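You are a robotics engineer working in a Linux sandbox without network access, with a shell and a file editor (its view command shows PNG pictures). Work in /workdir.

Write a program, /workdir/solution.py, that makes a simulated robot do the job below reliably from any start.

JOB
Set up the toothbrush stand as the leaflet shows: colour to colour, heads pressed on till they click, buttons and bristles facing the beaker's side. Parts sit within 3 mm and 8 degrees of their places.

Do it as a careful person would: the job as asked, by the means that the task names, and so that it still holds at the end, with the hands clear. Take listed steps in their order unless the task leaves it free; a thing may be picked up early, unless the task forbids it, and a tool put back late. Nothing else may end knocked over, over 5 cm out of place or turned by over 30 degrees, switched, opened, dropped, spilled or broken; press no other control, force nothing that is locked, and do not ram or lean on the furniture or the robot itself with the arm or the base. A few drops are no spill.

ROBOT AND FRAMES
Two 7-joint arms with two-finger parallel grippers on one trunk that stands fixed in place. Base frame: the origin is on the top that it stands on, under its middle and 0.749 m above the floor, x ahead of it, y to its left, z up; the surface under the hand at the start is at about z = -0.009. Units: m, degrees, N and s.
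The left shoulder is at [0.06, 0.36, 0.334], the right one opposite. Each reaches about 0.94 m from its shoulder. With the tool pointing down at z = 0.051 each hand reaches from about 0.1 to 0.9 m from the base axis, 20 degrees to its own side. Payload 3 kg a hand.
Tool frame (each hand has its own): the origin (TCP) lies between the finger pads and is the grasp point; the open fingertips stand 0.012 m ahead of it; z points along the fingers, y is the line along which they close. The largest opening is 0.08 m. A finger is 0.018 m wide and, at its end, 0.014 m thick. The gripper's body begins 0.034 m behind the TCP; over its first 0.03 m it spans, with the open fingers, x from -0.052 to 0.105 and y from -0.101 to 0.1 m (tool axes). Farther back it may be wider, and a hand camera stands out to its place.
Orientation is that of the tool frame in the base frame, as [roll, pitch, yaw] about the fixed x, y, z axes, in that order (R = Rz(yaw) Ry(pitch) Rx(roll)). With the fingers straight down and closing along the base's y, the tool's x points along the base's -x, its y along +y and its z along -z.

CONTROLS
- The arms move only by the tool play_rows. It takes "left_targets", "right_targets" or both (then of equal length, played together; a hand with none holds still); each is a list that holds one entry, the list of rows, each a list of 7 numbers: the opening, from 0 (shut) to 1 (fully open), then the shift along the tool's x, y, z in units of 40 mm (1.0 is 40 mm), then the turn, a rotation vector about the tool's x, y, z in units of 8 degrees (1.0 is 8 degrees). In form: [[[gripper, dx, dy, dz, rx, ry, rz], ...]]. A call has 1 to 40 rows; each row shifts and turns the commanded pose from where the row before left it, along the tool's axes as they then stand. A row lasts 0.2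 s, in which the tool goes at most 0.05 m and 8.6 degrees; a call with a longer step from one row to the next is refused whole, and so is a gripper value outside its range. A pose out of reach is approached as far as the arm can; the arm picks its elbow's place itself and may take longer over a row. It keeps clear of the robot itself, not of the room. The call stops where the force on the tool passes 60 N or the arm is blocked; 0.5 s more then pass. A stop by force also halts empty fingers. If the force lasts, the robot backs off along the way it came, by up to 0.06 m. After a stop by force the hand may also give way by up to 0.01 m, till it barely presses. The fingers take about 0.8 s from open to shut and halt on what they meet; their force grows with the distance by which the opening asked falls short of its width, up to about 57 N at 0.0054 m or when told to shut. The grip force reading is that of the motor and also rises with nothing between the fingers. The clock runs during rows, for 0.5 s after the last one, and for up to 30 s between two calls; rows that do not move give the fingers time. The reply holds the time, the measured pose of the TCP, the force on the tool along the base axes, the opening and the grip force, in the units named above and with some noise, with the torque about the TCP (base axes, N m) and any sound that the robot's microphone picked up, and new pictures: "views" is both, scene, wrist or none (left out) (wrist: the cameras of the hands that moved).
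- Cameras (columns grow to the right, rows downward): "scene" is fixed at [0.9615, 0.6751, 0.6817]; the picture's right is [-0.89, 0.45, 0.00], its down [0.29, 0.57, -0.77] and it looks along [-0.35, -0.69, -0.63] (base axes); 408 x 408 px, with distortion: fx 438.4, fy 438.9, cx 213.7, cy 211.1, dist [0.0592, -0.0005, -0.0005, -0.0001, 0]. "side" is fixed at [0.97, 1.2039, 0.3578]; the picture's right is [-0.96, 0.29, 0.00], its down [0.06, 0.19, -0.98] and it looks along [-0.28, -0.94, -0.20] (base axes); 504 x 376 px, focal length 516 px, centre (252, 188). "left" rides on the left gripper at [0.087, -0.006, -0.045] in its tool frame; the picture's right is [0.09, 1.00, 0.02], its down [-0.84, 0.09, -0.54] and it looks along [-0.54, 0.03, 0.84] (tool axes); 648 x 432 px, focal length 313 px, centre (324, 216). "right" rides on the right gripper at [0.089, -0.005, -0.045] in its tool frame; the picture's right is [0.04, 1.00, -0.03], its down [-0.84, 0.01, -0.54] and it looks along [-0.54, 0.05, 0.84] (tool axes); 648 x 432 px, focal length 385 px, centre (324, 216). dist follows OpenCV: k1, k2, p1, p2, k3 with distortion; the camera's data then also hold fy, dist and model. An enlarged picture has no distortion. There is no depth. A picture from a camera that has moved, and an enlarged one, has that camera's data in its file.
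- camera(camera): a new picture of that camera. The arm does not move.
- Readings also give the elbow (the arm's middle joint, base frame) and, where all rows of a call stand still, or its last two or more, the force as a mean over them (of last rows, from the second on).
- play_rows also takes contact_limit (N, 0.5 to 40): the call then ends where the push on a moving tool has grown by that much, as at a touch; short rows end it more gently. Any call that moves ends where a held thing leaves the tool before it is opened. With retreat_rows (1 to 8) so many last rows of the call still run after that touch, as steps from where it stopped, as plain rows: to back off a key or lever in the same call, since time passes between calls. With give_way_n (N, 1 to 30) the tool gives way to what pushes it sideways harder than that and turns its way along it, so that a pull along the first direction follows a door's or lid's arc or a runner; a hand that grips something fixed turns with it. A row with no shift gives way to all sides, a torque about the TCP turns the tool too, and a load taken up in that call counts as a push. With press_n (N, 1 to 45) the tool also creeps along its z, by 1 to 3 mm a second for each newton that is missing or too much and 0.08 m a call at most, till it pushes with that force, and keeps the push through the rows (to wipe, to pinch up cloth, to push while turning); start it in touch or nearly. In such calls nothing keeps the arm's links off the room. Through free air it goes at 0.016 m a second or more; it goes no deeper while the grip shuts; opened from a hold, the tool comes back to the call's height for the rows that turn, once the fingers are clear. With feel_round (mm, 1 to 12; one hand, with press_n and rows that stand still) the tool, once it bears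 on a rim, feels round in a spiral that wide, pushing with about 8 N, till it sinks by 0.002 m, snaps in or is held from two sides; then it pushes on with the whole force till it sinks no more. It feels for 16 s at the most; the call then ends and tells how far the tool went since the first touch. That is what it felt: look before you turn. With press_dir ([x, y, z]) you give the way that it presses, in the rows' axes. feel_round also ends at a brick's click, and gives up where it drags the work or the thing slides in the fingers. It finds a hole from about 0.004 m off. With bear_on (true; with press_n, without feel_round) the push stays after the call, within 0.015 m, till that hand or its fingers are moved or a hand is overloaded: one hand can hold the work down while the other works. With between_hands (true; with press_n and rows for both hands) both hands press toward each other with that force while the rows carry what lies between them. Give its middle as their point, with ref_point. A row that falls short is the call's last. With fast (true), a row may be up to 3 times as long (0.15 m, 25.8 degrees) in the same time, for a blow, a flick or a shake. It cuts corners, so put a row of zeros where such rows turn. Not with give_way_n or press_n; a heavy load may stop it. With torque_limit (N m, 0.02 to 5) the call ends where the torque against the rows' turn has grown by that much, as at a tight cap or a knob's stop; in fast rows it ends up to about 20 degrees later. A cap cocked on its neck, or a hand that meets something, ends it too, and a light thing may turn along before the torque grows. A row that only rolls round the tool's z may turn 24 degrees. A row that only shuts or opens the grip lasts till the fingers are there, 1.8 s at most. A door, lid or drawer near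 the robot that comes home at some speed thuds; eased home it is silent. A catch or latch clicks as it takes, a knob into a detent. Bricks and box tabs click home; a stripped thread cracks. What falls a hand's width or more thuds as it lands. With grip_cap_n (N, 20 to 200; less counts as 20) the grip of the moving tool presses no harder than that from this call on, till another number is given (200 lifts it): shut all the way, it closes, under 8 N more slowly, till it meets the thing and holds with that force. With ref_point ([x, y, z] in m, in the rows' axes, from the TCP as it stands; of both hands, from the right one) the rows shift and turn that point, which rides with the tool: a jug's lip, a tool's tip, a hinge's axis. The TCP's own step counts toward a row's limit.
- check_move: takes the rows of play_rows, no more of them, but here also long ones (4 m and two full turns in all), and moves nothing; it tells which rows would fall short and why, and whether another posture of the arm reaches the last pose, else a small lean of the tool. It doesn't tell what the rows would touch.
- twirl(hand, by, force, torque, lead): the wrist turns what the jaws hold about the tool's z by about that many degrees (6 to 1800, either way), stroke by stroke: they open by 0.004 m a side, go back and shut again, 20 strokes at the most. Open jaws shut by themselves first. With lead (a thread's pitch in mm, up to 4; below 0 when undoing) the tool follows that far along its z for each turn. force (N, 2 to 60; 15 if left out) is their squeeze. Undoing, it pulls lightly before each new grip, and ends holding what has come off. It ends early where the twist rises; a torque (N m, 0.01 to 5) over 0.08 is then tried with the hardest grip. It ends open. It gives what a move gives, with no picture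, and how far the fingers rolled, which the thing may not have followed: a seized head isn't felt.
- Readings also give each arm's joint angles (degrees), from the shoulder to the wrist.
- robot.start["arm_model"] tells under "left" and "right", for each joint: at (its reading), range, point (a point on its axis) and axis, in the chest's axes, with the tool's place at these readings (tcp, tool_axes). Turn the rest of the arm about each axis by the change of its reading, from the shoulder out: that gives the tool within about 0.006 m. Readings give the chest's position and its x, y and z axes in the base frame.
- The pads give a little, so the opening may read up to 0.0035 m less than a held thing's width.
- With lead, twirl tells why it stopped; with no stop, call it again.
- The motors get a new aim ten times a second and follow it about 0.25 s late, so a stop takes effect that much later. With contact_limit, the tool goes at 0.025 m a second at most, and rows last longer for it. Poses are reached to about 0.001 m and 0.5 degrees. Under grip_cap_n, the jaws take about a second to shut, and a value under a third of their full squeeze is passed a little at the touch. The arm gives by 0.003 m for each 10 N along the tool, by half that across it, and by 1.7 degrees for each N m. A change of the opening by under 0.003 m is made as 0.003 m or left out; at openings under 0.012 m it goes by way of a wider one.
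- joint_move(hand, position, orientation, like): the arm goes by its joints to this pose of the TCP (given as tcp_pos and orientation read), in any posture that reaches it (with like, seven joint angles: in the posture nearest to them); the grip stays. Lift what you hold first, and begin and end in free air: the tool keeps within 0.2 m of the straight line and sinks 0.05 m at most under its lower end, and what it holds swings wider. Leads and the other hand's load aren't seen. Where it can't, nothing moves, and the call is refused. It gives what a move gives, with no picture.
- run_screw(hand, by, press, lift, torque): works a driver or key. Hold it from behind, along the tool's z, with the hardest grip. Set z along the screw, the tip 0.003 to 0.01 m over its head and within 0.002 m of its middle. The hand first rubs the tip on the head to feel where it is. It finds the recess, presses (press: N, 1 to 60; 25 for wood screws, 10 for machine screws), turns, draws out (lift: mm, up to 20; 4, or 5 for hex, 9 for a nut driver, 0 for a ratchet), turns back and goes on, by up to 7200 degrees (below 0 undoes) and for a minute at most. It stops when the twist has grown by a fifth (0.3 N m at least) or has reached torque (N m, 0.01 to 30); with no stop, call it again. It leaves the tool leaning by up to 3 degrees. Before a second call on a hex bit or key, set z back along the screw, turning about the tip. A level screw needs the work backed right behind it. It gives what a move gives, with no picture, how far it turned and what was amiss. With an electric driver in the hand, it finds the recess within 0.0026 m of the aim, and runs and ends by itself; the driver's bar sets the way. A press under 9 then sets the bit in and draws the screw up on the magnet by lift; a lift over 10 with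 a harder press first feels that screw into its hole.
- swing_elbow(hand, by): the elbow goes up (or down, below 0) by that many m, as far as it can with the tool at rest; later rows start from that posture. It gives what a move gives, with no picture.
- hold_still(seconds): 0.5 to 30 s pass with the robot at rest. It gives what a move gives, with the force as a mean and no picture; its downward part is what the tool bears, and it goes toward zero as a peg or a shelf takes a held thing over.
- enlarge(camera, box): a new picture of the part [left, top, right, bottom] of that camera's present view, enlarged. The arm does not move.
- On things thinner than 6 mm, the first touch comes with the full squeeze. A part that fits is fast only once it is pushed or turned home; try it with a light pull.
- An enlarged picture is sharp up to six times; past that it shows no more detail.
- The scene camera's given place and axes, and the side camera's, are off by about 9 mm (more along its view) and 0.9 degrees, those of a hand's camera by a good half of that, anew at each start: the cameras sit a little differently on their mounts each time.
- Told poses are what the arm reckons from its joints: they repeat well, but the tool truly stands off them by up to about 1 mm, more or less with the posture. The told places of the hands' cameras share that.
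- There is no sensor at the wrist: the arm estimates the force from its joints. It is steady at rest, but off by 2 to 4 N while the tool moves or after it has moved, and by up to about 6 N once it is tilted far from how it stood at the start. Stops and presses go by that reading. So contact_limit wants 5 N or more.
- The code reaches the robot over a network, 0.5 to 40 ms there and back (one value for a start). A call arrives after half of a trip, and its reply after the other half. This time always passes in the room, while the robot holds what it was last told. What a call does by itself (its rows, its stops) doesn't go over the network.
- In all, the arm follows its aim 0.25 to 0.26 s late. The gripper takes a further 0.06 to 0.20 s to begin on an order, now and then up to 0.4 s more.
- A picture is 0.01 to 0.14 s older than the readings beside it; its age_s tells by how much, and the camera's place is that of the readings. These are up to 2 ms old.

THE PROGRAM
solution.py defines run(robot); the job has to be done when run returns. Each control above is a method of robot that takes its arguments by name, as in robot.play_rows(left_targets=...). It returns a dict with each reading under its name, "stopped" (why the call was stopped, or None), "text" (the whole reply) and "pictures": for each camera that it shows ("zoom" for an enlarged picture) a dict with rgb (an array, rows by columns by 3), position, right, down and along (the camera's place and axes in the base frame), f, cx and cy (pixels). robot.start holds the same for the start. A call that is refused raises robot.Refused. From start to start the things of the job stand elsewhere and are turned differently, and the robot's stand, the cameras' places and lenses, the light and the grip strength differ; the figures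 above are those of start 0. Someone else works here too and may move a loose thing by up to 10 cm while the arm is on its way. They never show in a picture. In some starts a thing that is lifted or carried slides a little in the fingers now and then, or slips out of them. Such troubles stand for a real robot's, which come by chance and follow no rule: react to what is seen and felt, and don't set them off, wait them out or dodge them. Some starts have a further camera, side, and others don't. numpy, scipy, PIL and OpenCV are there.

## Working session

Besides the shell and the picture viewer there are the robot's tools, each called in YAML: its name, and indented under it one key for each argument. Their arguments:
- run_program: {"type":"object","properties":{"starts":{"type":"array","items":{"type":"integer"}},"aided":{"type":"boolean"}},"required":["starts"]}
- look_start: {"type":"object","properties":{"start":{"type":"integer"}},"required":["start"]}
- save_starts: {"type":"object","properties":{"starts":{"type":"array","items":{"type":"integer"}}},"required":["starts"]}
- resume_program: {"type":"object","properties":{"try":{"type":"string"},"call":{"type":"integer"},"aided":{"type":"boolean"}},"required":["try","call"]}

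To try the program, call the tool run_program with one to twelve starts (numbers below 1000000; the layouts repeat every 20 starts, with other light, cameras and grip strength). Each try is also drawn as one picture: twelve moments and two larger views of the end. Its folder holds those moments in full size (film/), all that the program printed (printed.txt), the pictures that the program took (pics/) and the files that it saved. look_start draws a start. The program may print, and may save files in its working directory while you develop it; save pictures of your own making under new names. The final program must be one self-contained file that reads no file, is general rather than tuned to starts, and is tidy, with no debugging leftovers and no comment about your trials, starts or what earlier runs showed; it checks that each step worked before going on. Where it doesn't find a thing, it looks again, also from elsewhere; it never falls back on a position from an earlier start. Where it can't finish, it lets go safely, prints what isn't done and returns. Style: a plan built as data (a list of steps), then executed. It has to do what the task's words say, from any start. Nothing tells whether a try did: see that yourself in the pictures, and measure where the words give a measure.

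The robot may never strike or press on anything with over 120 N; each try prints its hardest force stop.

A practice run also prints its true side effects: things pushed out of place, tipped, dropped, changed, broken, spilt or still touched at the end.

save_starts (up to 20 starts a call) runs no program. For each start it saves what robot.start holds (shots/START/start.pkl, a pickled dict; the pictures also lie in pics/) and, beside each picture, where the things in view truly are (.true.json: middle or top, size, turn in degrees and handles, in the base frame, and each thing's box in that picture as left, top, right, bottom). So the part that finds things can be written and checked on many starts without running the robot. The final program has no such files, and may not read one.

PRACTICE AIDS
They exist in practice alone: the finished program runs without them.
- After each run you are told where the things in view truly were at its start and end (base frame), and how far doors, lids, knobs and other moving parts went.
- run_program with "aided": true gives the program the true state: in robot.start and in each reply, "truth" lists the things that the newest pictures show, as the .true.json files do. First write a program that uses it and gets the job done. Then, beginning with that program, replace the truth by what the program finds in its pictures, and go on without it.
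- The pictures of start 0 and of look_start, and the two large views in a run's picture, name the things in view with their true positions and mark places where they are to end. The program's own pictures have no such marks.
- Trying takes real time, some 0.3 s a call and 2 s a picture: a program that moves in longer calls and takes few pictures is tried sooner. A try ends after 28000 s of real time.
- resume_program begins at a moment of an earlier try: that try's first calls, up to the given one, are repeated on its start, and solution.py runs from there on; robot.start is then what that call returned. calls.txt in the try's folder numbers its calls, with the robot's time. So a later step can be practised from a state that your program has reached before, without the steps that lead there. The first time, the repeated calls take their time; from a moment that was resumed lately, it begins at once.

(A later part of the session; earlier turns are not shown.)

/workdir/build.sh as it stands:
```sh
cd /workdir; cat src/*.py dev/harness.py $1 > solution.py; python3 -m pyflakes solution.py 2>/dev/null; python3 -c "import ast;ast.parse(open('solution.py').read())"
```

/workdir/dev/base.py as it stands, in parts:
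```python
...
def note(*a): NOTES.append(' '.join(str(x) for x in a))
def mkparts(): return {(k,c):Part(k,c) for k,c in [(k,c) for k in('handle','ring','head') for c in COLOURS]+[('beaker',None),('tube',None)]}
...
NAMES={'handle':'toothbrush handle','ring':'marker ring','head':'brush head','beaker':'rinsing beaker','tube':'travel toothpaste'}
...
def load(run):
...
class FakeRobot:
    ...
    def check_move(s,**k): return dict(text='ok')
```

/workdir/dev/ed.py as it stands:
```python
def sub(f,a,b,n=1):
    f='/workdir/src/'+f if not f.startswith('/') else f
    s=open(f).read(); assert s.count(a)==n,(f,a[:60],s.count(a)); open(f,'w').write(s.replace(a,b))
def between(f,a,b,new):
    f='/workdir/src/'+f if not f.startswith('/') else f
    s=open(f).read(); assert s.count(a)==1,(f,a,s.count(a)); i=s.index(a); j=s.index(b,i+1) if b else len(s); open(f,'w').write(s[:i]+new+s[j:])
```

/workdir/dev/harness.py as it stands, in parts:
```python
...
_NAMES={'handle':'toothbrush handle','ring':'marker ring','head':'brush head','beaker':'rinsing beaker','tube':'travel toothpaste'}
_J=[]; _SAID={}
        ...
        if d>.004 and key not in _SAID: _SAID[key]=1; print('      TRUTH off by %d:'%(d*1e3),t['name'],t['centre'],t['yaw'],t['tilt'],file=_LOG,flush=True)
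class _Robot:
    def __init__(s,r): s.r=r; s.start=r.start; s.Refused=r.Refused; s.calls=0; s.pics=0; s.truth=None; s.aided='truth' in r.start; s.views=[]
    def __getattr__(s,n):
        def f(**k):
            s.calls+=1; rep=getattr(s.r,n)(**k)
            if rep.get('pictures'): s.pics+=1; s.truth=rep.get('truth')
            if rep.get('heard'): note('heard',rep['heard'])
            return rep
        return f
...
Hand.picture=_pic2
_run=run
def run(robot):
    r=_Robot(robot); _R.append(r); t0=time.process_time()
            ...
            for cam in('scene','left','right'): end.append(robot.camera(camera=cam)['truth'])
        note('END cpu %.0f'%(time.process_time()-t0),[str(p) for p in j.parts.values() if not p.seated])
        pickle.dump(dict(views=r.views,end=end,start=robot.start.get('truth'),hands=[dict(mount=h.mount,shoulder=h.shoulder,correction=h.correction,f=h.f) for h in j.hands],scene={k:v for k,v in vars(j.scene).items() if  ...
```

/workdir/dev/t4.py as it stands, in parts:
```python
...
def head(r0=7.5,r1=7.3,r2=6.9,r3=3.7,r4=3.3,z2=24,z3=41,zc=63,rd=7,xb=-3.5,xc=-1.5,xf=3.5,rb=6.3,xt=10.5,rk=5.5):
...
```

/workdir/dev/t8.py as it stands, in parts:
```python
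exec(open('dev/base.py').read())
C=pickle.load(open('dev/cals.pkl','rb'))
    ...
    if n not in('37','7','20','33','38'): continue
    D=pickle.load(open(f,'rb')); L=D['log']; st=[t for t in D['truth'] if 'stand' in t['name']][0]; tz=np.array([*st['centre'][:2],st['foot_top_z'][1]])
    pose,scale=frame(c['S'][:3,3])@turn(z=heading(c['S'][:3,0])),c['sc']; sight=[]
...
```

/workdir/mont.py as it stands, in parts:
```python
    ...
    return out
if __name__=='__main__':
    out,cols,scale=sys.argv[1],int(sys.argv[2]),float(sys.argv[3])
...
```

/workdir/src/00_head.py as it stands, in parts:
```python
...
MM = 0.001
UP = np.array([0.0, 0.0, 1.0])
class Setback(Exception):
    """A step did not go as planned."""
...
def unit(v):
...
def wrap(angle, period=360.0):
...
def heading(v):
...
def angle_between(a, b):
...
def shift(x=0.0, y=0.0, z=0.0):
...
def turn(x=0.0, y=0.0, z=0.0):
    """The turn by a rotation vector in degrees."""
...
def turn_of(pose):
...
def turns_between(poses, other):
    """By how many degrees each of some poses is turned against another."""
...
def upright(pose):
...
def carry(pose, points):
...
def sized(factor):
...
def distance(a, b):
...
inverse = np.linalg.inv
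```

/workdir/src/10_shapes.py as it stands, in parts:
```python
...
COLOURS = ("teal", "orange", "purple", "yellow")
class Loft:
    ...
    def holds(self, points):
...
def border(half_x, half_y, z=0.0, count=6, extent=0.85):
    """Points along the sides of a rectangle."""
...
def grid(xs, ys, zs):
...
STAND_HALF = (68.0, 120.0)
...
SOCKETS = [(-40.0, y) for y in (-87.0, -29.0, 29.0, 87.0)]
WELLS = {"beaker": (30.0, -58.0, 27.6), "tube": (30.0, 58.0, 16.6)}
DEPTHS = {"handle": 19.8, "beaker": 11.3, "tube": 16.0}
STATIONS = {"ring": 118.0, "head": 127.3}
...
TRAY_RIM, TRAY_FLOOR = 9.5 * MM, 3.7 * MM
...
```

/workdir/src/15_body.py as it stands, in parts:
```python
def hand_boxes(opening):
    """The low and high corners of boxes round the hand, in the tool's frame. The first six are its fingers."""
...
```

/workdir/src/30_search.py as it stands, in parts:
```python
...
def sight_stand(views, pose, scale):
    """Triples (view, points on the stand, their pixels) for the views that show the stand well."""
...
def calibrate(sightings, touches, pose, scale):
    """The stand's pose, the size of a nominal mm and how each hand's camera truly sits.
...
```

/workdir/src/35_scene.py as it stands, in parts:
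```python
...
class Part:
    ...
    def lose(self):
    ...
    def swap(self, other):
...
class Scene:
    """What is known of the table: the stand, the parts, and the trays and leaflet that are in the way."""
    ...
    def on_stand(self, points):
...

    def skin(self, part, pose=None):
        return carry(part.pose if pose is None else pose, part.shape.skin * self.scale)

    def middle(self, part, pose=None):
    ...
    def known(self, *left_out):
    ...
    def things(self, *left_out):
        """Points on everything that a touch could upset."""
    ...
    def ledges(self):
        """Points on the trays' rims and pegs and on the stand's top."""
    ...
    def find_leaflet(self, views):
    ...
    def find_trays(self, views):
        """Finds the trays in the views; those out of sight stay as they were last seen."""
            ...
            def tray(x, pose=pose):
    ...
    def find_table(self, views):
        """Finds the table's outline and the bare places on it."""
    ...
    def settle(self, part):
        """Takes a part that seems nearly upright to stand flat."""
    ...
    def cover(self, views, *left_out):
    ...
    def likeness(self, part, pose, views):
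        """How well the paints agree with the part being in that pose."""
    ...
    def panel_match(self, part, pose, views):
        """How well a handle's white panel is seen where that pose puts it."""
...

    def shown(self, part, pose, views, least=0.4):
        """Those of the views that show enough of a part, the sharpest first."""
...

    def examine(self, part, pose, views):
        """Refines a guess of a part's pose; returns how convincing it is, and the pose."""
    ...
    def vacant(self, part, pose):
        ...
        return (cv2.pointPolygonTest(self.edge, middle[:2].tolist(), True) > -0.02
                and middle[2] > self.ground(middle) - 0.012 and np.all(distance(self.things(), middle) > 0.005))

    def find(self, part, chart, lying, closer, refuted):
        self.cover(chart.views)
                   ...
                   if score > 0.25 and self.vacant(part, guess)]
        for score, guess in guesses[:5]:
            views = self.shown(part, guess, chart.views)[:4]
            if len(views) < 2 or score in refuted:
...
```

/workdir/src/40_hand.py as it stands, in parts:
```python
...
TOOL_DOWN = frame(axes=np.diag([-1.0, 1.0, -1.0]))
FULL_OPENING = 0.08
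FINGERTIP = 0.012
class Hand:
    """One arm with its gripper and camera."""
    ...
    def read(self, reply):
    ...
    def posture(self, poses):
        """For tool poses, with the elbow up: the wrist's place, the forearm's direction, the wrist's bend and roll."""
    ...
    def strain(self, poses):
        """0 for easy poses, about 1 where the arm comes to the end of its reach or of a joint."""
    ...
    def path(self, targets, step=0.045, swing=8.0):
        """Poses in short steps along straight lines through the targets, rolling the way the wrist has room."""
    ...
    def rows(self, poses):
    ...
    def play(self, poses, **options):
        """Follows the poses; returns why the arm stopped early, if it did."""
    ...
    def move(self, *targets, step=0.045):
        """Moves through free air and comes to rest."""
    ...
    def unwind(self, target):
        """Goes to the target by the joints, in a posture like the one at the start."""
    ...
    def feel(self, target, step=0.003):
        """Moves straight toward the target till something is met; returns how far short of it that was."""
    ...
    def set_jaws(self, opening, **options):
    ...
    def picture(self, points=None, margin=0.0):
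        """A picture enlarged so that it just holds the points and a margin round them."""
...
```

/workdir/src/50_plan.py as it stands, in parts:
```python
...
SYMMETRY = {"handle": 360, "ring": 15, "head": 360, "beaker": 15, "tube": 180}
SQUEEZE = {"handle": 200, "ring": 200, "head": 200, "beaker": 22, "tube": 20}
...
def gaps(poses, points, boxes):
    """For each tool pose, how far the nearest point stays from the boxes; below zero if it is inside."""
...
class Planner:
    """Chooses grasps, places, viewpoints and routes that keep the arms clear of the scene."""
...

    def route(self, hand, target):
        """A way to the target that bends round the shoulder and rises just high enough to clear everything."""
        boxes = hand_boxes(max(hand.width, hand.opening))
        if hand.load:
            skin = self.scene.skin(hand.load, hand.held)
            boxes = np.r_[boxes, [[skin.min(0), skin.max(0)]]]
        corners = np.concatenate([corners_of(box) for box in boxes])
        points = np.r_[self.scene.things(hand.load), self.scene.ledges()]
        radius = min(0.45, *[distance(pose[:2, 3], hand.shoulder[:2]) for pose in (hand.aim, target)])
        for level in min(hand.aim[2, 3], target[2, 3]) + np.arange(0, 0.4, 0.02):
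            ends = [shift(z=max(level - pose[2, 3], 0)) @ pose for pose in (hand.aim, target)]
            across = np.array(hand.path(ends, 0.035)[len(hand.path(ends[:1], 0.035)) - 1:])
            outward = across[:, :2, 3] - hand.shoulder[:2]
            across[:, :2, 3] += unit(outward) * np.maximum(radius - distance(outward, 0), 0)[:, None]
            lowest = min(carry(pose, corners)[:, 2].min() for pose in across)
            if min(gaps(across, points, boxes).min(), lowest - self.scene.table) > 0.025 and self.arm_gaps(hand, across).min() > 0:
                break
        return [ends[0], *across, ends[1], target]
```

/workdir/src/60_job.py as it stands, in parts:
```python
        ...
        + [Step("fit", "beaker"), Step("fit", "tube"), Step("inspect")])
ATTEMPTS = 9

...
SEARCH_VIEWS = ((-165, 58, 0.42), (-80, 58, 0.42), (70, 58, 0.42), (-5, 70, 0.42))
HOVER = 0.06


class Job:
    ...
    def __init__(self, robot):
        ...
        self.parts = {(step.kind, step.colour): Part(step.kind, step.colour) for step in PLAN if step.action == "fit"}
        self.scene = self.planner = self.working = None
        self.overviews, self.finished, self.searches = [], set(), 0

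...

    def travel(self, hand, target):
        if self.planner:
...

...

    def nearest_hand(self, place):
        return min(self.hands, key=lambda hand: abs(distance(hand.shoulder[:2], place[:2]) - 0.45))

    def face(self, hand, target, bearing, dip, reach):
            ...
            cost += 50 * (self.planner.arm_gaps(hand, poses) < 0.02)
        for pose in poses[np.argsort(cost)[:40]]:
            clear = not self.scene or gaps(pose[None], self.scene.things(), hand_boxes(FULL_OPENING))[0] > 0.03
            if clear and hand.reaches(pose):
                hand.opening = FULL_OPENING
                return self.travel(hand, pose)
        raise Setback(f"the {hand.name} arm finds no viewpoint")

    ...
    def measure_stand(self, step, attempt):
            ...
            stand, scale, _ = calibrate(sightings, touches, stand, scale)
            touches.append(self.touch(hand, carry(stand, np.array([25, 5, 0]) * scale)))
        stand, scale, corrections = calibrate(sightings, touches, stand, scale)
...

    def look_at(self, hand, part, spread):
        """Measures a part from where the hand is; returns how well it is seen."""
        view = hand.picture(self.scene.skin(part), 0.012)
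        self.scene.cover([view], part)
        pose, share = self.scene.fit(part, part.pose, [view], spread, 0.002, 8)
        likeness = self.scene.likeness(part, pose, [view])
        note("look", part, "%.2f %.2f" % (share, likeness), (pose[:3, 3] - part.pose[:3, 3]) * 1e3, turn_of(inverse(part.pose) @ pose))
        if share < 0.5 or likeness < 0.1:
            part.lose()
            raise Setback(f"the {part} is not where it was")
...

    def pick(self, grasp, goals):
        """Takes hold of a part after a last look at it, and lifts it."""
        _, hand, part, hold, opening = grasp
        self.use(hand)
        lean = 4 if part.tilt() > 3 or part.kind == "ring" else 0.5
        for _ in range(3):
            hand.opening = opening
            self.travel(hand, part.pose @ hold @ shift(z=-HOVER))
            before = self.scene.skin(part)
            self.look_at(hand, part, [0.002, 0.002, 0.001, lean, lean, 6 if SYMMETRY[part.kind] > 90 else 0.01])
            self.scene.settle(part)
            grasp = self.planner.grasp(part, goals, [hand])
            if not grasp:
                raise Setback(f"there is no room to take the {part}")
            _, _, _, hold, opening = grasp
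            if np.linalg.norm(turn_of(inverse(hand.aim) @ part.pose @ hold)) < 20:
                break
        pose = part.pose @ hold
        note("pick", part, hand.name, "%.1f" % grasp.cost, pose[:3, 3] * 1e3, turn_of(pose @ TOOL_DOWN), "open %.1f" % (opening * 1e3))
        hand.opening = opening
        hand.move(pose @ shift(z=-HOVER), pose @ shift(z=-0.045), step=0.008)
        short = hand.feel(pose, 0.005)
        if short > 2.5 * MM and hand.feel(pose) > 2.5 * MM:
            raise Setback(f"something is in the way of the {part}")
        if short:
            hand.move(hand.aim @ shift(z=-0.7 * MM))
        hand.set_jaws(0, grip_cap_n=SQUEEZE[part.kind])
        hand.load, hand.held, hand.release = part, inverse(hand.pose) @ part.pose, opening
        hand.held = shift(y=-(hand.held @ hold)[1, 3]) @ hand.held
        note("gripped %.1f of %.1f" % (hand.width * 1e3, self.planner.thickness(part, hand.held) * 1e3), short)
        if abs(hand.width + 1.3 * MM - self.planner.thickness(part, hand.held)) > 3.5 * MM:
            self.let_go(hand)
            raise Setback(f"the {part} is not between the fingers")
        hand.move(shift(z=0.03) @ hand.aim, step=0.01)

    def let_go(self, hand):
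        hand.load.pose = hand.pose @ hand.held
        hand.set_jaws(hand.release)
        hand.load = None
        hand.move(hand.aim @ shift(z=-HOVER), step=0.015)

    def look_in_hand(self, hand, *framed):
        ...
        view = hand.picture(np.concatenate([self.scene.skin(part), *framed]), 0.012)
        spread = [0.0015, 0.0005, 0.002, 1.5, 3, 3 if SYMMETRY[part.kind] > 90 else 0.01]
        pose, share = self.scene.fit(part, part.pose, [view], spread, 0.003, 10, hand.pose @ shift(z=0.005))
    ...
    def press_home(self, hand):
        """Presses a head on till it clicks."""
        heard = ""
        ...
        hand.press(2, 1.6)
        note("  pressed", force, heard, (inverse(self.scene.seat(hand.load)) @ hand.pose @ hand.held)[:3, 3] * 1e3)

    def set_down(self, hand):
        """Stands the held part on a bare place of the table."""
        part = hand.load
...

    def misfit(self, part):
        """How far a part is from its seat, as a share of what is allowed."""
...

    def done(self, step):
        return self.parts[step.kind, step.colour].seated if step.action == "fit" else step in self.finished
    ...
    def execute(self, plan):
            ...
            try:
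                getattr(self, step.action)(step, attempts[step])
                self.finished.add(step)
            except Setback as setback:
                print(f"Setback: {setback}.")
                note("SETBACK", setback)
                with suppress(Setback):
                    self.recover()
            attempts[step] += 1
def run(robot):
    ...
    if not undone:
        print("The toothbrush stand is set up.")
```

```bash
cd /workdir && cat > /tmp/e.py <<'EOF'
exec(open('/workdir/dev/ed.py').read())
J='60_job.py'
sub(J,"ATTEMPTS = 9","ATTEMPTS = 12"); sub(J,"HOVER = 0.06\n","")
sub(J,"self.scene = self.planner = self.working = None","self.scene = self.planner = self.attempted = None")
between(J,'    def travel(','    def nearest_hand(','''    def route(self, hand, target):
        if self.planner:
            return self.planner.route(hand, target)
        level = max(hand.aim[2, 3], target[2, 3], 0.3)
        return [shift(z=level - pose[2, 3]) @ pose for pose in (hand.aim, target)] + [target]

    def travel(self, hand, target):
        if not hand.reaches(*self.route(hand, target)):
            note("detour", hand.joints)
            self.park(hand)
        hand.move(*self.route(hand, target))

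    def park(self, hand):
        """Takes the hand up and to its side, with the arm in an easy posture."""
        place = shift(0.45, 0.47 * hand.side, 0.43) @ TOOL_DOWN
        if distance(hand.aim[:3, 3], place[:3, 3]) < 0.01:
            return
        route = self.route(hand, place)
        if hand.reaches(*route):
            hand.move(*route)
        else:
            with suppress(Setback):
                hand.move(shift(z=max(0.3 - hand.aim[2, 3], 0)) @ hand.aim)
        if distance(hand.aim[:3, 3], place[:3, 3]) > 0.01 or np.abs(hand.joints[[2, 4]]).max() > 45:
            note("unwind", hand.joints)
            hand.unwind(place)

    def use(self, hand):
        """Makes room for one hand to work."""
        for other in self.hands:
            if other is not hand:
                self.park(other)

    def reaches(self, hand, route):
        self.use(hand)
        return hand.reaches(*route)

''')
sub(J,'''            if clear and hand.reaches(pose):
                hand.opening = FULL_OPENING
                return self.travel(hand, pose)
''','''            route = clear and self.route(hand, pose)
            if route and hand.reaches(*route):
                return hand.move(*route)
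''')
sub(J,"        for pose in poses[np.argsort(cost)[:40]]:\n","        hand.opening = FULL_OPENING\n        for pose in poses[np.argsort(cost)[:40]]:\n")
between(J,'            touches.append(self.touch(','    def look_at(','''            spot = shift(*carry(stand, np.array([25, 5, 0]) * scale) + FINGERTIP * UP) @ TOOL_DOWN
            touches.append(self.touch(hand, spot))
            hand.opening = FULL_OPENING
            hand.move(shift(z=0.05) @ spot)
            sightings[-1] += sight_stand([hand.picture()], stand, scale)
            hand.move(shift(z=0.2) @ spot)
        stand, scale, corrections = calibrate(sightings, touches, stand, scale)
        for hand, correction, triples, overview in zip(self.hands, corrections, sightings, self.overviews):
            hand.correction = correction
            for view in [overview] + [triple[0] for triple in triples]:
                view.pose = view.told @ correction
        self.scene = Scene(self.parts, stand, scale, [triple[0] for triple in sum(sightings, [])] + self.overviews)
        self.scene.find_leaflet(self.overviews)
        self.scene.find_trays(self.overviews)
        self.planner = Planner(self.scene, self.hands, self.reaches)

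    def touch(self, hand, pose):
        """The height at which the fingertips meet a surface, which is expected at that pose."""
        hand.opening = 0.004
        hand.move(shift(z=0.2) @ pose, shift(z=0.01) @ pose)
        for _ in range(3):
            if 0 < hand.feel(shift(z=-0.012) @ pose, 0.002) < 0.016:
                height = hand.pose[2, 3] - FINGERTIP
                hand.move(shift(z=0.01) @ pose)
                return height
        raise Setback("the stand's top is not felt where it was seen")

    def search(self, place, thorough):
        """Looks at a place from four sides, a little differently each time."""
        hand = self.nearest_hand(place)
        target = np.r_[place[:2], self.scene.table + 0.03]
        self.searches += thorough
        viewpoints = [(bearing + wrap(35 * self.searches, 90), dip, reach) for bearing, dip, reach in SEARCH_VIEWS]
        views = self.look_round(hand, target, viewpoints)
        if not thorough:
            self.overviews += views
            self.scene.find_leaflet(self.overviews)
            self.scene.find_table(self.overviews)
        self.scene.find_trays(views)
        self.scene.search(views, target, hand.picture, thorough)

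    def survey(self, step, attempt):
        """Looks over both sides of the stand, and then for whatever is still missing."""
        for side in (-1, 1):
            beside = carry(self.scene.stand, (0, 0.28 * side, 0))
            trays = [tray[:3, 3] for tray in self.scene.trays if distance(tray[:3, 3], beside) < 0.22]
            self.search((trays + [beside])[0], attempt > 0)
        missing = [part for part in self.parts.values() if part.pose is None]
        if missing:
            self.look_for(*missing)

    def look_for(self, *parts):
        """Searches where the parts were last seen, then all over the table; returns whether they were found."""
        places = [carry(self.scene.stand, (0, y, 0)) for y in (0.3, -0.3, 0)]
        last = parts[0].last
        for place in places if last is None else [last] + sorted(places, key=lambda place: distance(place, last)):
            self.search(place, True)
            if all(part.pose is not None for part in parts):
                return True
        return False

''')
sub(J,'''        if share < 0.5 or likeness < 0.1:
''','''        if share < 0.5 or likeness < 0.1 or self.scene.turned_away(part, pose, [view]):
''')
sub('35_scene.py','''    def shown(self''','''    def turned_away(self, part, pose, views):
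        """Whether a handle's panel is seen to face another way than that pose says."""
        if part.kind != "handle":
            return False
        matches = [self.panel_match(part, pose @ turn(z=a), views) for a in range(0, 360, 20)]
        note("   panel %.2f" % (max(matches) - matches[0]))
        return max(matches) - matches[0] > 0.25

    def shown(self''')
between(J,'    def pick(','    def let_go(','''    def pick(self, grasp, goals):
        """Takes hold of a part after a last look at it, and lifts it."""
        _, hand, part, hold, opening = grasp
        self.use(hand)
        lean = 4 if part.tilt() > 3 or part.kind == "ring" else 0.5
        for _ in range(3):
            hand.opening, self.attempted = opening, part.pose @ hold
            self.travel(hand, self.attempted @ shift(z=-HOVER))
            self.look_at(hand, part, [0.002, 0.002, 0.001, lean, lean, 6 if SYMMETRY[part.kind] > 90 else 0.01])
            self.scene.settle(part)
            grasp = self.planner.grasp(part, goals, [hand])
            if not grasp:
                raise Setback(f"there is no room to take the {part}")
            _, _, _, hold, opening = grasp
            if turns_between(part.pose @ hold, hand.aim) < 10:
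                break
        hand.opening, pose = opening, part.pose @ hold
        note("pick", part, hand.name, "%.1f" % grasp.cost, pose[:3, 3] * 1e3, "lean %.0f" % angle_between(-pose[:3, 2], UP), "turn %.0f" % heading(hold[:3, 0]), "open %.1f" % (opening * 1e3))
        if turns_between(pose, hand.aim) >= 10:
            self.travel(hand, pose @ shift(z=-HOVER))
        hand.move(pose @ shift(z=-HOVER), pose @ shift(z=-0.045), step=0.008)
        short = hand.feel(pose, 0.005)
        if short > 2.5 * MM and hand.feel(pose) > 2.5 * MM:
            hand.move(pose @ shift(z=-HOVER), step=0.015)
            part.lose()
            raise Setback(f"something is in the way of the {part}")
        if short:
            hand.move(hand.aim @ shift(z=-MM))
        stopped = hand.set_jaws(0, grip_cap_n=SQUEEZE[part.kind])
        hand.load, hand.held, hand.release = part, inverse(hand.pose) @ part.pose, opening
        hand.held = shift(y=-(hand.held @ hold)[1, 3]) @ hand.held
        thickness = self.planner.thickness(part, inverse(hold))
        note("gripped %.1f of %.1f" % (hand.width * 1e3, thickness * 1e3), "%.1f" % (short * 1e3), stopped or "")
        if stopped or abs(hand.width + 1.3 * MM - thickness) > 3.5 * MM:
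            self.let_go(hand)
            part.lose()
            raise Setback(f"the {part} is not between the fingers")
        hand.move(shift(z=0.03) @ hand.aim, step=0.01)

''')
sub(J,'''        spread = [0.0015, 0.0005, 0.002, 1.5, 3, 3 if''','''        self.scene.cover([view], part)
        spread = [0.0015, 0.0005, 0.002, 1.5, 3, 3 if''')
between(J,'    def misfit(','    def done(','''    def sits(self, part, pose):
        """Whether a part in that pose is down in its seat, which then centres it, and faces the right way."""
        offset = inverse(self.scene.seat(part)) @ pose
        spin = wrap(heading((inverse(self.scene.stand) @ pose)[:3, 0]), SYMMETRY[part.kind]) * (SYMMETRY[part.kind] > 90)
        tilt = angle_between(pose[:3, 2], UP)
        note("sits", part, offset[:3, 3] * 1e3, "%.1f %.1f" % (spin, tilt))
        return np.hypot(*offset[:2, 3]) < 5 * MM and abs(offset[2, 3]) < 3.5 * MM and abs(spin) < 6 and tilt < 6

    # The steps

    def fit(self, step, attempt):
        """Puts a part in its place."""
        part = self.parts[step.kind, step.colour]
        if part.kind == "head":
            self.choose_head(part)
        if part.pose is None and not self.look_for(part):
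            raise Setback(f"the {part} is not found")
        if part.kind != "head" and self.sits(part, part.pose):
            part.seated = True
            return
        grasp = part.tilt() <= 45 and self.planner.grasp(part, self.planner.seats(part))
        if not grasp:
            self.make_ready(part)
            return
        hand = grasp.hand
        self.pick(grasp, self.planner.seats(part))
        self.lower_into_seat(hand)
        clicked = part.kind == "head" and self.press_home(hand)
        self.let_go(hand)
        if clicked:
            part.pose, part.seated = self.scene.seat(part), True
            return
        part.pose = upright(part.pose)
        self.look_at(hand, part, [0.001, 0.001, 0.001, 0.5, 0.5, 4])
        if part.kind == "head" or not self.sits(part, part.pose):
            raise Setback(f"the {part} does not sit right")
        part.seated = True

    def choose_head(self, part):
        """The heads are all alike: makes the easiest one this step's part."""
        def effort(head):
            grasp = head.tilt() <= 45 and self.planner.grasp(head, self.planner.seats(part))
            on_shaft = distance(head.pose[:3, 3], self.scene.seat(part)[:3, 3]) < 0.03
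            return not on_shaft, grasp.cost if grasp else np.inf, head.tilt()

        loose = [other for other in self.scene.known() if other.kind == "head" and not other.seated]
        if loose:
            part.swap(min(loose, key=effort))

    def make_ready(self, part):
        """Stands a lying part up, or takes away a neighbour that leaves no room for the hand."""
        goals = self.planner.spots(part) if part.tilt() > 45 else self.planner.seats(part)
        near = sorted((other for other in self.scene.known(part) if not other.seated),
                      key=lambda other: distance(self.scene.skin(other), self.scene.middle(part)).min())
        near = [other for other in near[:5] if distance(self.scene.middle(other), self.scene.middle(part)) < 0.25]
        blocking = (other for other in near if self.planner.grasp(part, goals, without=other))
        for other in itertools.chain([part], blocking, near):
            spots = self.planner.spots(other)
            grasp = self.planner.grasp(other, spots)
            if grasp:
                note("setting aside", other)
                self.pick(grasp, spots)
                self.set_down(grasp.hand)
                other.pose = upright(other.pose)
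                self.look_at(grasp.hand, other, [0.002, 0.002, 0.001, 0.5, 0.5, 8])
                return
        part.lose()
        raise Setback(f"there is no way to take the {part}")

    def inspect(self, step, attempt):
        """Looks at the stand from the front and checks the parts that have been put in."""
        scene = self.scene
        target = scene.on_stand((-20, 0, 70))
        hand = self.nearest_hand(target)
        self.use(hand)
        seated = [part for part in scene.known() if part.seated]
        views = []
        for bearing in (150, 210):
            self.face(hand, target, heading(scene.stand[:3, 0]) + bearing, 48, 0.3)
            views.append(hand.picture(np.concatenate([scene.on_stand(border(*STAND_HALF)), *map(scene.skin, seated)]), 0.01))
        for part in seated:
            scene.cover(views, part)
            showing = scene.shown(part, part.pose, views)
            if showing:
                quality, pose = scene.examine(part, part.pose, showing)
                note("inspect", part, "%.2f" % quality, len(showing), self.sits(part, pose))
                if part.kind in DEPTHS and not scene.carries(part) and (quality < 0.4 or not self.sits(part, pose)):
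                    part.lose()
        if not all(part.seated for part in seated):
            raise Setback("a part is out of place")

    def recover(self):
        """Frees both hands and lifts them clear."""
        for hand in self.hands:
            part = hand.load
            if part:
                part.pose = hand.pose @ hand.held
                hand.set_jaws(0)
                if hand.width < 2.5 * MM:
                    hand.load = None
                    part.lose()
            if hand.aim[2, 3] < 0.22:
                hand.move(shift(z=HOVER) @ hand.aim, step=0.015)
            if hand.load:
                self.set_down(hand)
                part.lose()

''')
sub(J,'''            except Setback as setback:
                print(f"Setback: {setback}.")
                note("SETBACK", setback)
                with suppress(Setback):
''','''            except self.troubles as setback:
                print(f"Setback: {setback}.")
                note("SETBACK", setback)
                if self.attempted is not None:
                    self.planner.failed.append(self.attempted)
                with suppress(*self.troubles):
''')
sub(J,'''            try:
                getattr(self, step.action)''','''            self.attempted = None
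            try:
                getattr(self, step.action)''')
sub(J,'''        self.overviews, self.finished''','''        self.troubles = Setback, robot.Refused, np.linalg.LinAlgError
        self.overviews, self.finished''')
sub(J,'''        """Presses a head on till it clicks."""''','''        """Presses a head on; returns whether it clicked."""''')
sub(J,'''@ hand.pose @ hand.held)[:3, 3] * 1e3)

    def set_down''','''@ hand.pose @ hand.held)[:3, 3] * 1e3)
        return bool(heard)

    def set_down''')
sub('35_scene.py','''    def skin(self, part, pose=None)''','''    def carries(self, part):
        return part.kind == "handle" and self.parts["ring", part.colour].seated

    def skin(self, part, pose=None)''')
sub('35_scene.py','''        for score, guess in guesses[:5]:
''','''        for score, guess in self.in_seat(part, chart.views) + guesses[:5]:
''')
sub('35_scene.py','''    def find(self, part, chart''','''    def in_seat(self, part, views):
        """A guess (score, pose) that a part which was last seen near its seat is in it, if that looks likely."""
        if part.last is None or part.kind in STATIONS and not self.parts["handle", part.colour].seated:
            return []
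        seat = self.seat(part) @ shift(z=14 * self.scale * (part.kind == "head"))
        poses = [seat @ turn(z=a) for a in range(0, 360, 20)]
        score, pose = max(((self.likeness(part, pose, views), pose) for pose in poses), key=lambda guess: guess[0])
        return [(score, pose)] if score > 0.25 and distance(part.last, seat[:3, 3]) < 0.1 else []

    def find(self, part, chart''')
sub('35_scene.py',"np.all(distance(self.things(), middle) > 0.005))","np.all(distance(self.things(), middle) > 0.0035))")
# harness: truth changes
sub('/workdir/dev/harness.py',"s.truth=rep.get('truth')","s.truth=rep.get('truth'); _moves(s.truth)")
sub('/workdir/dev/harness.py',"            if rep.get('heard')","            if rep.get('stopped') and 'contact_limit' not in k: note('stopped',rep['stopped'])\n            if rep.get('heard')")
sub('/workdir/dev/harness.py',"class _Robot:",'''_LAST={}
def _moves(T):
    j=_J[0]; held=[_NAMES[h.load.kind] for h in j.hands if h.load]
    for h in j.hands:
        if h.load and T:
            p=h.pose@h.held; m=j.scene.middle(h.load,p)+p[:3,0]*1.5e-3*(h.load.kind=='head'); ts=[t for t in T if t['name'] in held]
            if ts:
                t=min(ts,key=lambda t:distance(t['centre'],m)); e=(t['centre']-m)@h.pose[:3,:3]*1e3; y=wrap(t['yaw']-heading(p[:3,1]),SYMMETRY[h.load.kind])*(SYMMETRY[h.load.kind]>90)
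                if np.abs(e).max()>2.2 or abs(y)>4 or abs(t['tilt']-angle_between(p[:3,2],UP))>2: note('      TRUTH in hand',e,'yaw %.0f tilt %d'%(y,t['tilt']))
    for name in {t['name'] for t in T or []}:
        now=[t for t in T if t['name']==name]; old=_LAST.setdefault(name,[]); full=4 if name in list(_NAMES.values())[:3] else 1
        for t in now:
            if any(distance(o['centre'],t['centre'])<.0025 for o in old): continue
            gone=[o for o in old if all(distance(o['centre'],n['centre'])>=.0025 for n in now)]
            if len(old)==full and gone:
                o=min(gone,key=lambda o:distance(o['centre'],t['centre'])); old.remove(o)
                if name not in held and not o.get('held'): note('      TRUTH moved',name,o['centre'],o['yaw'],'->',t['centre'],t['yaw'],t['tilt'])
            old.append(dict(t,held=name in held))
class _Robot:''')
sub('/workdir/dev/harness.py',"        note('END cpu","        if end: _judge(end)\n        note('END cpu")
sub('/workdir/dev/harness.py',"_run=run\n",'''def _judge(end):
    T=max(end,key=len); j=_J[0]; S=j.scene; st=[t for t in T if t['name']=='toothbrush stand'][0]; bad=[]; worst=[0,0]
    F=shift(*st['centre'][:2],st['foot_top_z'][1])@turn(z=st['yaw']-90)
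    for (k,c),p in j.parts.items():
        place=WELLS[k][:2] if k in WELLS else SOCKETS[S.order.index(c)]
        m=carry(F,S.scale*np.array([place[0]+1.5*(k=='head'),place[1],STATIONS.get(k,0)-DEPTHS.get(k,19.8)+p.shape.height/2]))
        ts=[t for t in T if t['name']==_NAMES[k]]
        if not ts: bad.append(k); continue
        t=ts[COLOURS.index(c)] if len(ts)==4 and k!='head' else min(ts,key=lambda t:distance(t['centre'],m))
        e=distance(t['centre'],m)*1e3; y=abs(wrap(t['yaw']-st['yaw'],SYMMETRY[k]))*(SYMMETRY[k]>90); worst=np.maximum(worst,[e,max(y,min(t['tilt'],180-t['tilt']))])
        if e>3 or y>6 or t['tilt']>6: bad.append('%s %s y%d t%d'%(p,(t['centre']-m)*1e3,y,t['tilt']))
    note('JUDGE',worst,bad)
_run=run
''')
EOF
python3 /tmp/e.py && sh build.sh; cat > dev/t7.py <<'EOF'
exec(open('dev/base.py').read())
def truthscene(n):
    T=sum([json.load(open(f))['things'] for f in glob.glob(f'shots/{n}/pics/*.true.json')],[])
    T0=json.load(open(f'shots/{n}/pics/000_scene.true.json'))['things']
    st=[t for t in T if t['name']=='toothbrush stand'][0]; sc=max(st['size'])/240
    S=Scene.__new__(Scene); vars(S).update(load('012_start20')['scene']); S.top=S.top/S.scale*sc; S.scale=sc
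    S.stand=shift(*st['centre'][:2],st['foot_top_z'][1])@turn(z=st['yaw']-90); S.table=st['foot_top_z'][0]; S.parts=mkparts()
    S.trays=[shift(*t['centre'][:2],S.table+TRAY_RIM)@turn(z=t['yaw']-90)@np.diag([(t['size'][1]-.003)/250,(t['size'][0]-.003)/200,MM,1]) for t in {t['name']:t for t in T if 'tray' in t['name']}.values()]
    S.leaflet=carry(S.stand@shift(-.17,0,-.026)@turn(y=65)@sized(MM),grid(np.linspace(-300, 0, 21), np.linspace(-210, 210, 29), [2]))
    S.spots=carry(S.stand,grid(np.arange(-.3,.13,.03),np.arange(-.55,.56,.03),[0])); S.spots[:,2]=S.table
    for k in NAMES:
        ts=list({tuple(t['centre']):t for t in T0+T if t['name']==NAMES[k]}.values())
        for t,p in zip(ts,[p for p in S.parts.values() if p.kind==k]):
            R=turn(z=t['yaw']-90)
            if t['tilt']>45: R=turn(z=t['yaw']+90)@turn(y=90)
            elif t['tilt']>3:
                L=S.ledges(); d=unit((L[np.argmin(distance(L,t['centre']))]-t['centre'])*(1,1,0)); R=turn(*np.cross(d,UP)*t['tilt'])@R
            p.pose=shift(*t['centre'])@R@shift(-1.5*sc*(k=='head'),0,-p.shape.height*sc/2)
    return S
if __name__=='__main__':
  for n in map(int,sys.argv[1:]):
    S=truthscene(n); R=FakeRobot(n); H=[Hand(R,'left'),Hand(R,'right')]; P=Planner(S,H,lambda h,r:True); out=[]; t0=time.time()
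    for p in S.parts.values():
        for _ in range(6):
            if p.kind=='head':
                gs=[g for g in [P.grasp(o,P.seats(p)) for o in S.known() if o.kind=='head' and not o.seated] if g]
                if gs: p.swap(min(gs,key=lambda g:g.cost).part)
            g=p.tilt()<=45 and P.grasp(p,P.seats(p))
            if g:
                if g.cost>3.5: out.append('%s%s %.1f l%.0f o%.0f'%(p.kind[:2],g.hand.name[0].upper(),g.cost,angle_between(-g.hold[:3,2],UP),g.opening*1e3))
                break
            goals=P.spots(p) if p.tilt()>45 else P.seats(p)
            near=sorted((o for o in S.known(p) if not o.seated),key=lambda o:distance(S.skin(o),S.middle(p)).min())[:5]
            for o in itertools.chain([p],(o for o in near if P.grasp(p,goals,without=o)),near):
                g=P.grasp(o,P.spots(o))
                if g: out.append(f'[aside {o.kind} {g.cost:.1f} for {p.kind}]'); o.pose=P.goal(g.hand,o,g.hold,g.opening,P.spots(o))[1]; break
            else: out.append(f'STUCK {p}'); break
        p.pose=S.seat(p); p.seated=True
    print(n,len(S.trays),'%.0fs'%(time.time()-t0),' | '.join(out),flush=True)
EOF
(OMP_NUM_THREADS=1 python3 dev/t7.py 0 1 2 3 4 5 6 7 8 9 > /tmp/p1.txt 2>&1 & OMP_NUM_THREADS=1 python3 dev/t7.py 10 11 12 13 14 15 16 17 18 19 > /tmp/p2.txt 2>&1; wait); cat /tmp/p1.txt /tmp/p2.txt
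```

```text
0 1 5s 
1 1 5s 
2 1 7s riL 5.6 l35 o29 | [aside tube 1.1 for head] | [aside tube 0.5 for head] | [aside tube 0.1 for head] | [aside tube 0.1 for head] | [aside tube 0.1 for head] | [aside tube 0.1 for head]
3 1 7s [aside handle 4.3 for handle] | [aside beaker 0.6 for handle] | [aside beaker 0.0 for handle] | [aside beaker 0.0 for handle] | [aside beaker 0.0 for handle] | [aside beaker 0.0 for handle] | [aside tube 0.4 for head]
4 1 9s [aside beaker 0.9 for handle] | [aside beaker 0.7 for handle] | [aside beaker 0.7 for handle] | [aside beaker 0.7 for handle] | [aside beaker 0.7 for handle] | [aside beaker 0.7 for handle] | riL 3.6 l35 o28 | [aside tube 1.0 for head] | [aside tube 0.8 for head] | [aside tube 0.8 for head] | [aside tube 0.8 for head] | [aside tube 0.8 for head] | [aside tube 0.8 for head]
5 1 16s riR 9.9 l12 o28 | riL 5.6 l35 o24 | [aside tube 1.0 for head] | [aside tube 0.2 for head] | [aside tube 0.2 for head] | [aside tube 0.2 for head] | [aside tube 0.2 for head] | [aside tube 0.2 for head] | [aside tube 0.2 for head] | [aside tube 0.2 for head] | [aside tube 0.2 for head] | [aside tube 0.2 for head] | [aside tube 0.2 for head] | [aside tube 0.2 for head] | [aside tube 0.2 for head] | [aside tube 0.2 for head] | [aside tube 0.2 for head] | [aside tube 0.2 for head] | [aside tube 0.2 for head] | [aside tube 0.2 for head]
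Traceback (most recent call last):
  File "/workdir/dev/t7.py", line 28, in <module>
    g=p.tilt()<=45 and P.grasp(p,P.seats(p))
      ~~~~~~^^
  File "/workdir/src/35_scene.py", line 18, in tilt
    return angle_between(self.pose[:3, 2], UP)
                         ~~~~~~~~~^^^^^^^
TypeError: 'NoneType' object is not subscriptable
10 1 4s 
11 1 6s 
12 1 10s [aside head 3.6 for ring] | [aside head 3.8 for ring] | [aside tube 5.6 for ring] | riL 5.9 l35 o27
13 1 7s [aside tube 0.8 for head] | [aside tube 0.8 for head] | [aside tube 0.8 for head] | [aside tube 0.8 for head] | [aside tube 0.8 for head] | [aside tube 0.8 for head]
14 1 7s [aside tube 0.9 for head] | [aside tube 0.8 for head] | [aside tube 0.8 for head] | [aside tube 0.8 for head] | [aside tube 0.8 for head] | [aside tube 0.8 for head]
15 1 4s riL 4.6 l24 o29
16 1 4s 
17 1 4s [aside tube 1.2 for ring]
18 1 34s [aside head 3.1 for ring] | [aside head 1.6 for ring] | [aside ring 1.0 for ring] | [aside ring 1.3 for ring] | [aside ring 0.6 for ring] | [aside ring 0.6 for ring] | [aside tube 0.7 for ring] | [aside tube 0.1 for ring] | [aside tube 0.1 for ring] | [aside tube 0.1 for ring] | [aside tube 0.1 for ring] | [aside tube 0.1 for ring] | [aside tube 0.1 for head] | [aside tube 0.1 for head] | [aside tube 0.1 for head] | [aside tube 0.1 for head] | [aside tube 0.1 for head] | [aside tube 0.1 for head] | [aside tube 0.1 for head] | [aside tube 0.1 for head] | [aside tube 0.1 for head] | [aside tube 0.1 for head] | [aside tube 0.1 for head] | [aside tube 0.1 for head]
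19 1 4s 
```

```bash
cd /workdir && cat > /tmp/a.py <<'EOF'
__name__='x'
exec(open('dev/t7.py').read())
def why(P,S,p,H):
    hs=P.holds(p); poses=np.array([p.pose@h[1] for h in hs]); th=S.things(p)
    print(p,p.pose[:3,3],len(hs),'things',max(gaps(q[None],th,hand_boxes(h[2]))[0] for q,h in zip(poses,hs)).round(4),'arm',[(np.max([h.strain(shift(z=z)@poses) for z in(0,.08,.16)],0).min().round(2),P.arm_gaps(h,poses).max().round(3)) for h in H], bool(P.grasp(p,P.seats(p))))
for n,k in((2,'head'),(4,'handle'),(18,'ring')):
    S=truthscene(n); R=FakeRobot(n); H=[Hand(R,'left'),Hand(R,'right')]; P=Planner(S,H,lambda h,r:True)
    for p in S.parts.values():
        if p.kind==k: break
        p.pose=S.seat(p); p.seated=True
    print(n,S.stand[:3,3])
    for p in S.parts.values():
        if p.kind==k: why(P,S,p,H)
for r in('012_start20','012_start22','012_start25'):
    s=load(r)['scene']; l=carry(inverse(s['stand']),s['leaflet']); print(l[np.argmin(l[:,2])],l[np.argmax(l[:,2])])
EOF
python3 /tmp/a.py 2>&1 | sed 's/np.float64//g'
```

```text
2 [0.57 0.01 0.02]
head (teal) [ 0.53  0.21 -0.  ] 144 things 0.0131 arm [((0.92), (0.049)), ((0.43), (0.034))] True
head (orange) [ 0.53  0.25 -0.  ] 144 things 0.0138 arm [((0.97), (0.058)), ((0.77), (0.051))] True
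head (purple) [ 0.5   0.29 -0.  ] 144 things 0.0163 arm [((1.13), (0.083)), ((1.01), (0.046))] True
head (yellow) [ 0.49  0.33 -0.  ] 144 things 0.0164 arm [((1.19), (0.107)), ((1.38), (0.043))] False
4 [ 0.41 -0.02  0.03]
handle (teal) [ 0.37 -0.26  0.  ] 48 things 0.0208 arm [((0.06), (0.118)), ((1.07), (0.103))] True
handle (orange) [ 0.44 -0.24  0.  ] 48 things 0.0245 arm [((0.31), (0.118)), ((0.73), (0.098))] True
handle (purple) [ 0.43 -0.38  0.  ] 48 things 0.02 arm [((1.73), (0.104)), ((0.79), (0.101))] True
handle (yellow) [ 0.38 -0.35  0.  ] 48 things 0.0184 arm [((1.14), (0.1)), ((1.14), (0.118))] False
18 [0.52 0.04 0.02]
ring (teal) [ 0.35  0.27 -0.01] 528 things 0.0182 arm [((0.32), (0.019)), ((0.0), (0.014))] False
ring (orange) [ 0.54  0.22 -0.01] 528 things 0.0256 arm [((0.0), (0.09)), ((0.35), (0.073))] True
ring (purple) [ 0.45  0.46 -0.01] 528 things 0.029 arm [((0.0), (0.087)), ((1.54), (0.033))] True
ring (yellow) [ 0.41  0.27 -0.01] 528 things -0.0105 arm [((0.0), (0.057)), ((0.07), (0.049))] False
[-0.17 -0.27 -0.02] [-0.38  0.13  0.24]
[-0.28 -0.28 -0.03] [-0.32  0.15  0.24]
[-0.2  -0.33 -0.02] [-0.33  0.08  0.25]
```

```bash
cd /workdir && grep -rn "bend" dev/*.py dev/src_old/*.py | head; cat > dev/exp_arm.py <<'EOF'


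def run(robot):
    r=_Robot(robot); _R.append(r); j=Job(r); L,Rt=j.hands
    j.park(Rt)
    L.move(shift(.5,.36,.35)@TOOL_DOWN)
    for z in(.012,.05,.12,.25):
        for rad in(.22,.26,.30,.34,.38,.44):
            s=''
            for lean in(0,-25,25):
                for a in range(-210,130,30):
                    p=shift(.06+rad,.36,z)@turn(y=lean)@turn(z=a)@TOOL_DOWN
                    rep=robot.check_move(**L.rows(L.path([shift(.5,.36,.3)@turn(z=a)@TOOL_DOWN,shift(z=.1)@p,p],.1,25)))
                    s+='x' if 'fall short' in rep['text'] else '.'
                    if s[-1]=='x' and z==.05 and rad in(.26,.34) and a in(-90,0): note(rep['text'][:300])
                w,_,b,_=L.posture(p); s+=' b%3d s%3d  '%(b,distance(w,L.shoulder)*1e3)
            note(z,'%.2f'%rad,s)
    for rad,lean in((.36,0),(.3,0),(.36,-20),(.36,-35),(.34,-45)):
        for a in(0,-90,-170,80):
            p=shift(.06+rad,.42,.25)@turn(y=-lean)@turn(z=a)@TOOL_DOWN
            L.play(L.path([p]*3)); m=inverse(p)@L.pose
            note(rad,lean,a,L.posture(p)[2].round(),m[:3,3]*1e3,turn_of(m),L.joints,L.reply['stopped'])
EOF
sh build.sh dev/exp_arm.py
```

```text
dev/src_old/40_hand.py:36:        """For tool poses, with the elbow up: the wrist's place, its bend and its roll (the last joint)."""
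dev/src_old/40_hand.py:46:        bend = np.degrees(np.arctan2((forearm * outward).sum(-1), (forearm * z).sum(-1)))
dev/src_old/40_hand.py:48:        return wrist + self.shoulder, bend, wrap(self.side * np.degrees(roll) + 45) - 45
dev/src_old/40_hand.py:52:        wrist, bend, roll = self.posture(poses)
dev/src_old/40_hand.py:55:        return np.max([0 * span, (span - 0.62) / 0.08, (0.32 - span) / 0.08, (40 - bend) / 22,
```

run_program:
  starts: [20]
  aided: true

```text
start 20: the program ran to its end; ended at 109 s after 887 calls; force stops 0; side effects: none; picture: runs/013_start20/film.png
truly, at the start (base frame, m): toothbrush stand middle [0.537, -0.004, 0.006], turned 92.0 degrees; toothbrush handle middle [0.537, -0.341, 0.074], turned -21.0 degrees; marker ring middle [0.622, 0.266, 0.0], turned 173.0 degrees; toothbrush handle middle [0.545, -0.243, 0.074], turned -22.0 degrees; marker ring middle [0.705, 0.289, -0.004], turned -179.0 degrees; toothbrush handle middle [0.48, -0.233, 0.074], turned 146.0 degrees; marker ring middle [0.661, 0.319, 0.0], turned -179.0 degrees; toothbrush handle middle [0.482, -0.283, 0.074], turned -124.0 degrees; marker ring middle [0.594, 0.403, -0.004], turned -95.0 degrees; rinsing beaker middle [0.635, -0.293, 0.035], turned 137.0 degrees; travel toothpaste middle [0.477, 0.279, 0.062], turned 25.0 degrees; brush head middle [0.533, 0.21, 0.033], turned 98.0 degrees; brush head middle [0.565, 0.231, 0.033], turned 114.0 degrees; brush head middle [0.567, 0.283, 0.033], turned 62.0 degrees; brush head middle [0.557, 0.321, 0.033], turned 101.0 degrees; brush head tray middle [0.555, 0.262, -0.001], turned 87.0 degrees
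truly, at the end (base frame, m): toothbrush stand middle [0.537, -0.004, 0.006], turned 92.0 degrees; toothbrush handle middle [0.537, -0.341, 0.074], turned -21.0 degrees; marker ring middle [0.622, 0.266, 0.0], turned 173.0 degrees; toothbrush handle middle [0.545, -0.243, 0.074], turned -22.0 degrees; marker ring middle [0.705, 0.289, -0.004], turned -179.0 degrees; toothbrush handle middle [0.48, -0.233, 0.074], turned 146.0 degrees; marker ring middle [0.661, 0.319, 0.0], turned -179.0 degrees; toothbrush handle middle [0.482, -0.283, 0.074], turned -124.0 degrees; marker ring middle [0.594, 0.403, -0.004], turned -95.0 degrees; rinsing beaker middle [0.635, -0.293, 0.035], turned 137.0 degrees; travel toothpaste middle [0.477, 0.279, 0.062], turned 25.0 degrees; brush head middle [0.533, 0.21, 0.033], turned 98.0 degrees; brush head middle [0.565, 0.231, 0.033], turned 114.0 degrees; brush head middle [0.567, 0.283, 0.033], turned 62.0 degrees; brush head middle [0.557, 0.321, 0.033], turned 101.0 degrees; brush head tray middle [0.555, 0.262, -0.001], turned 87.0 degrees
```

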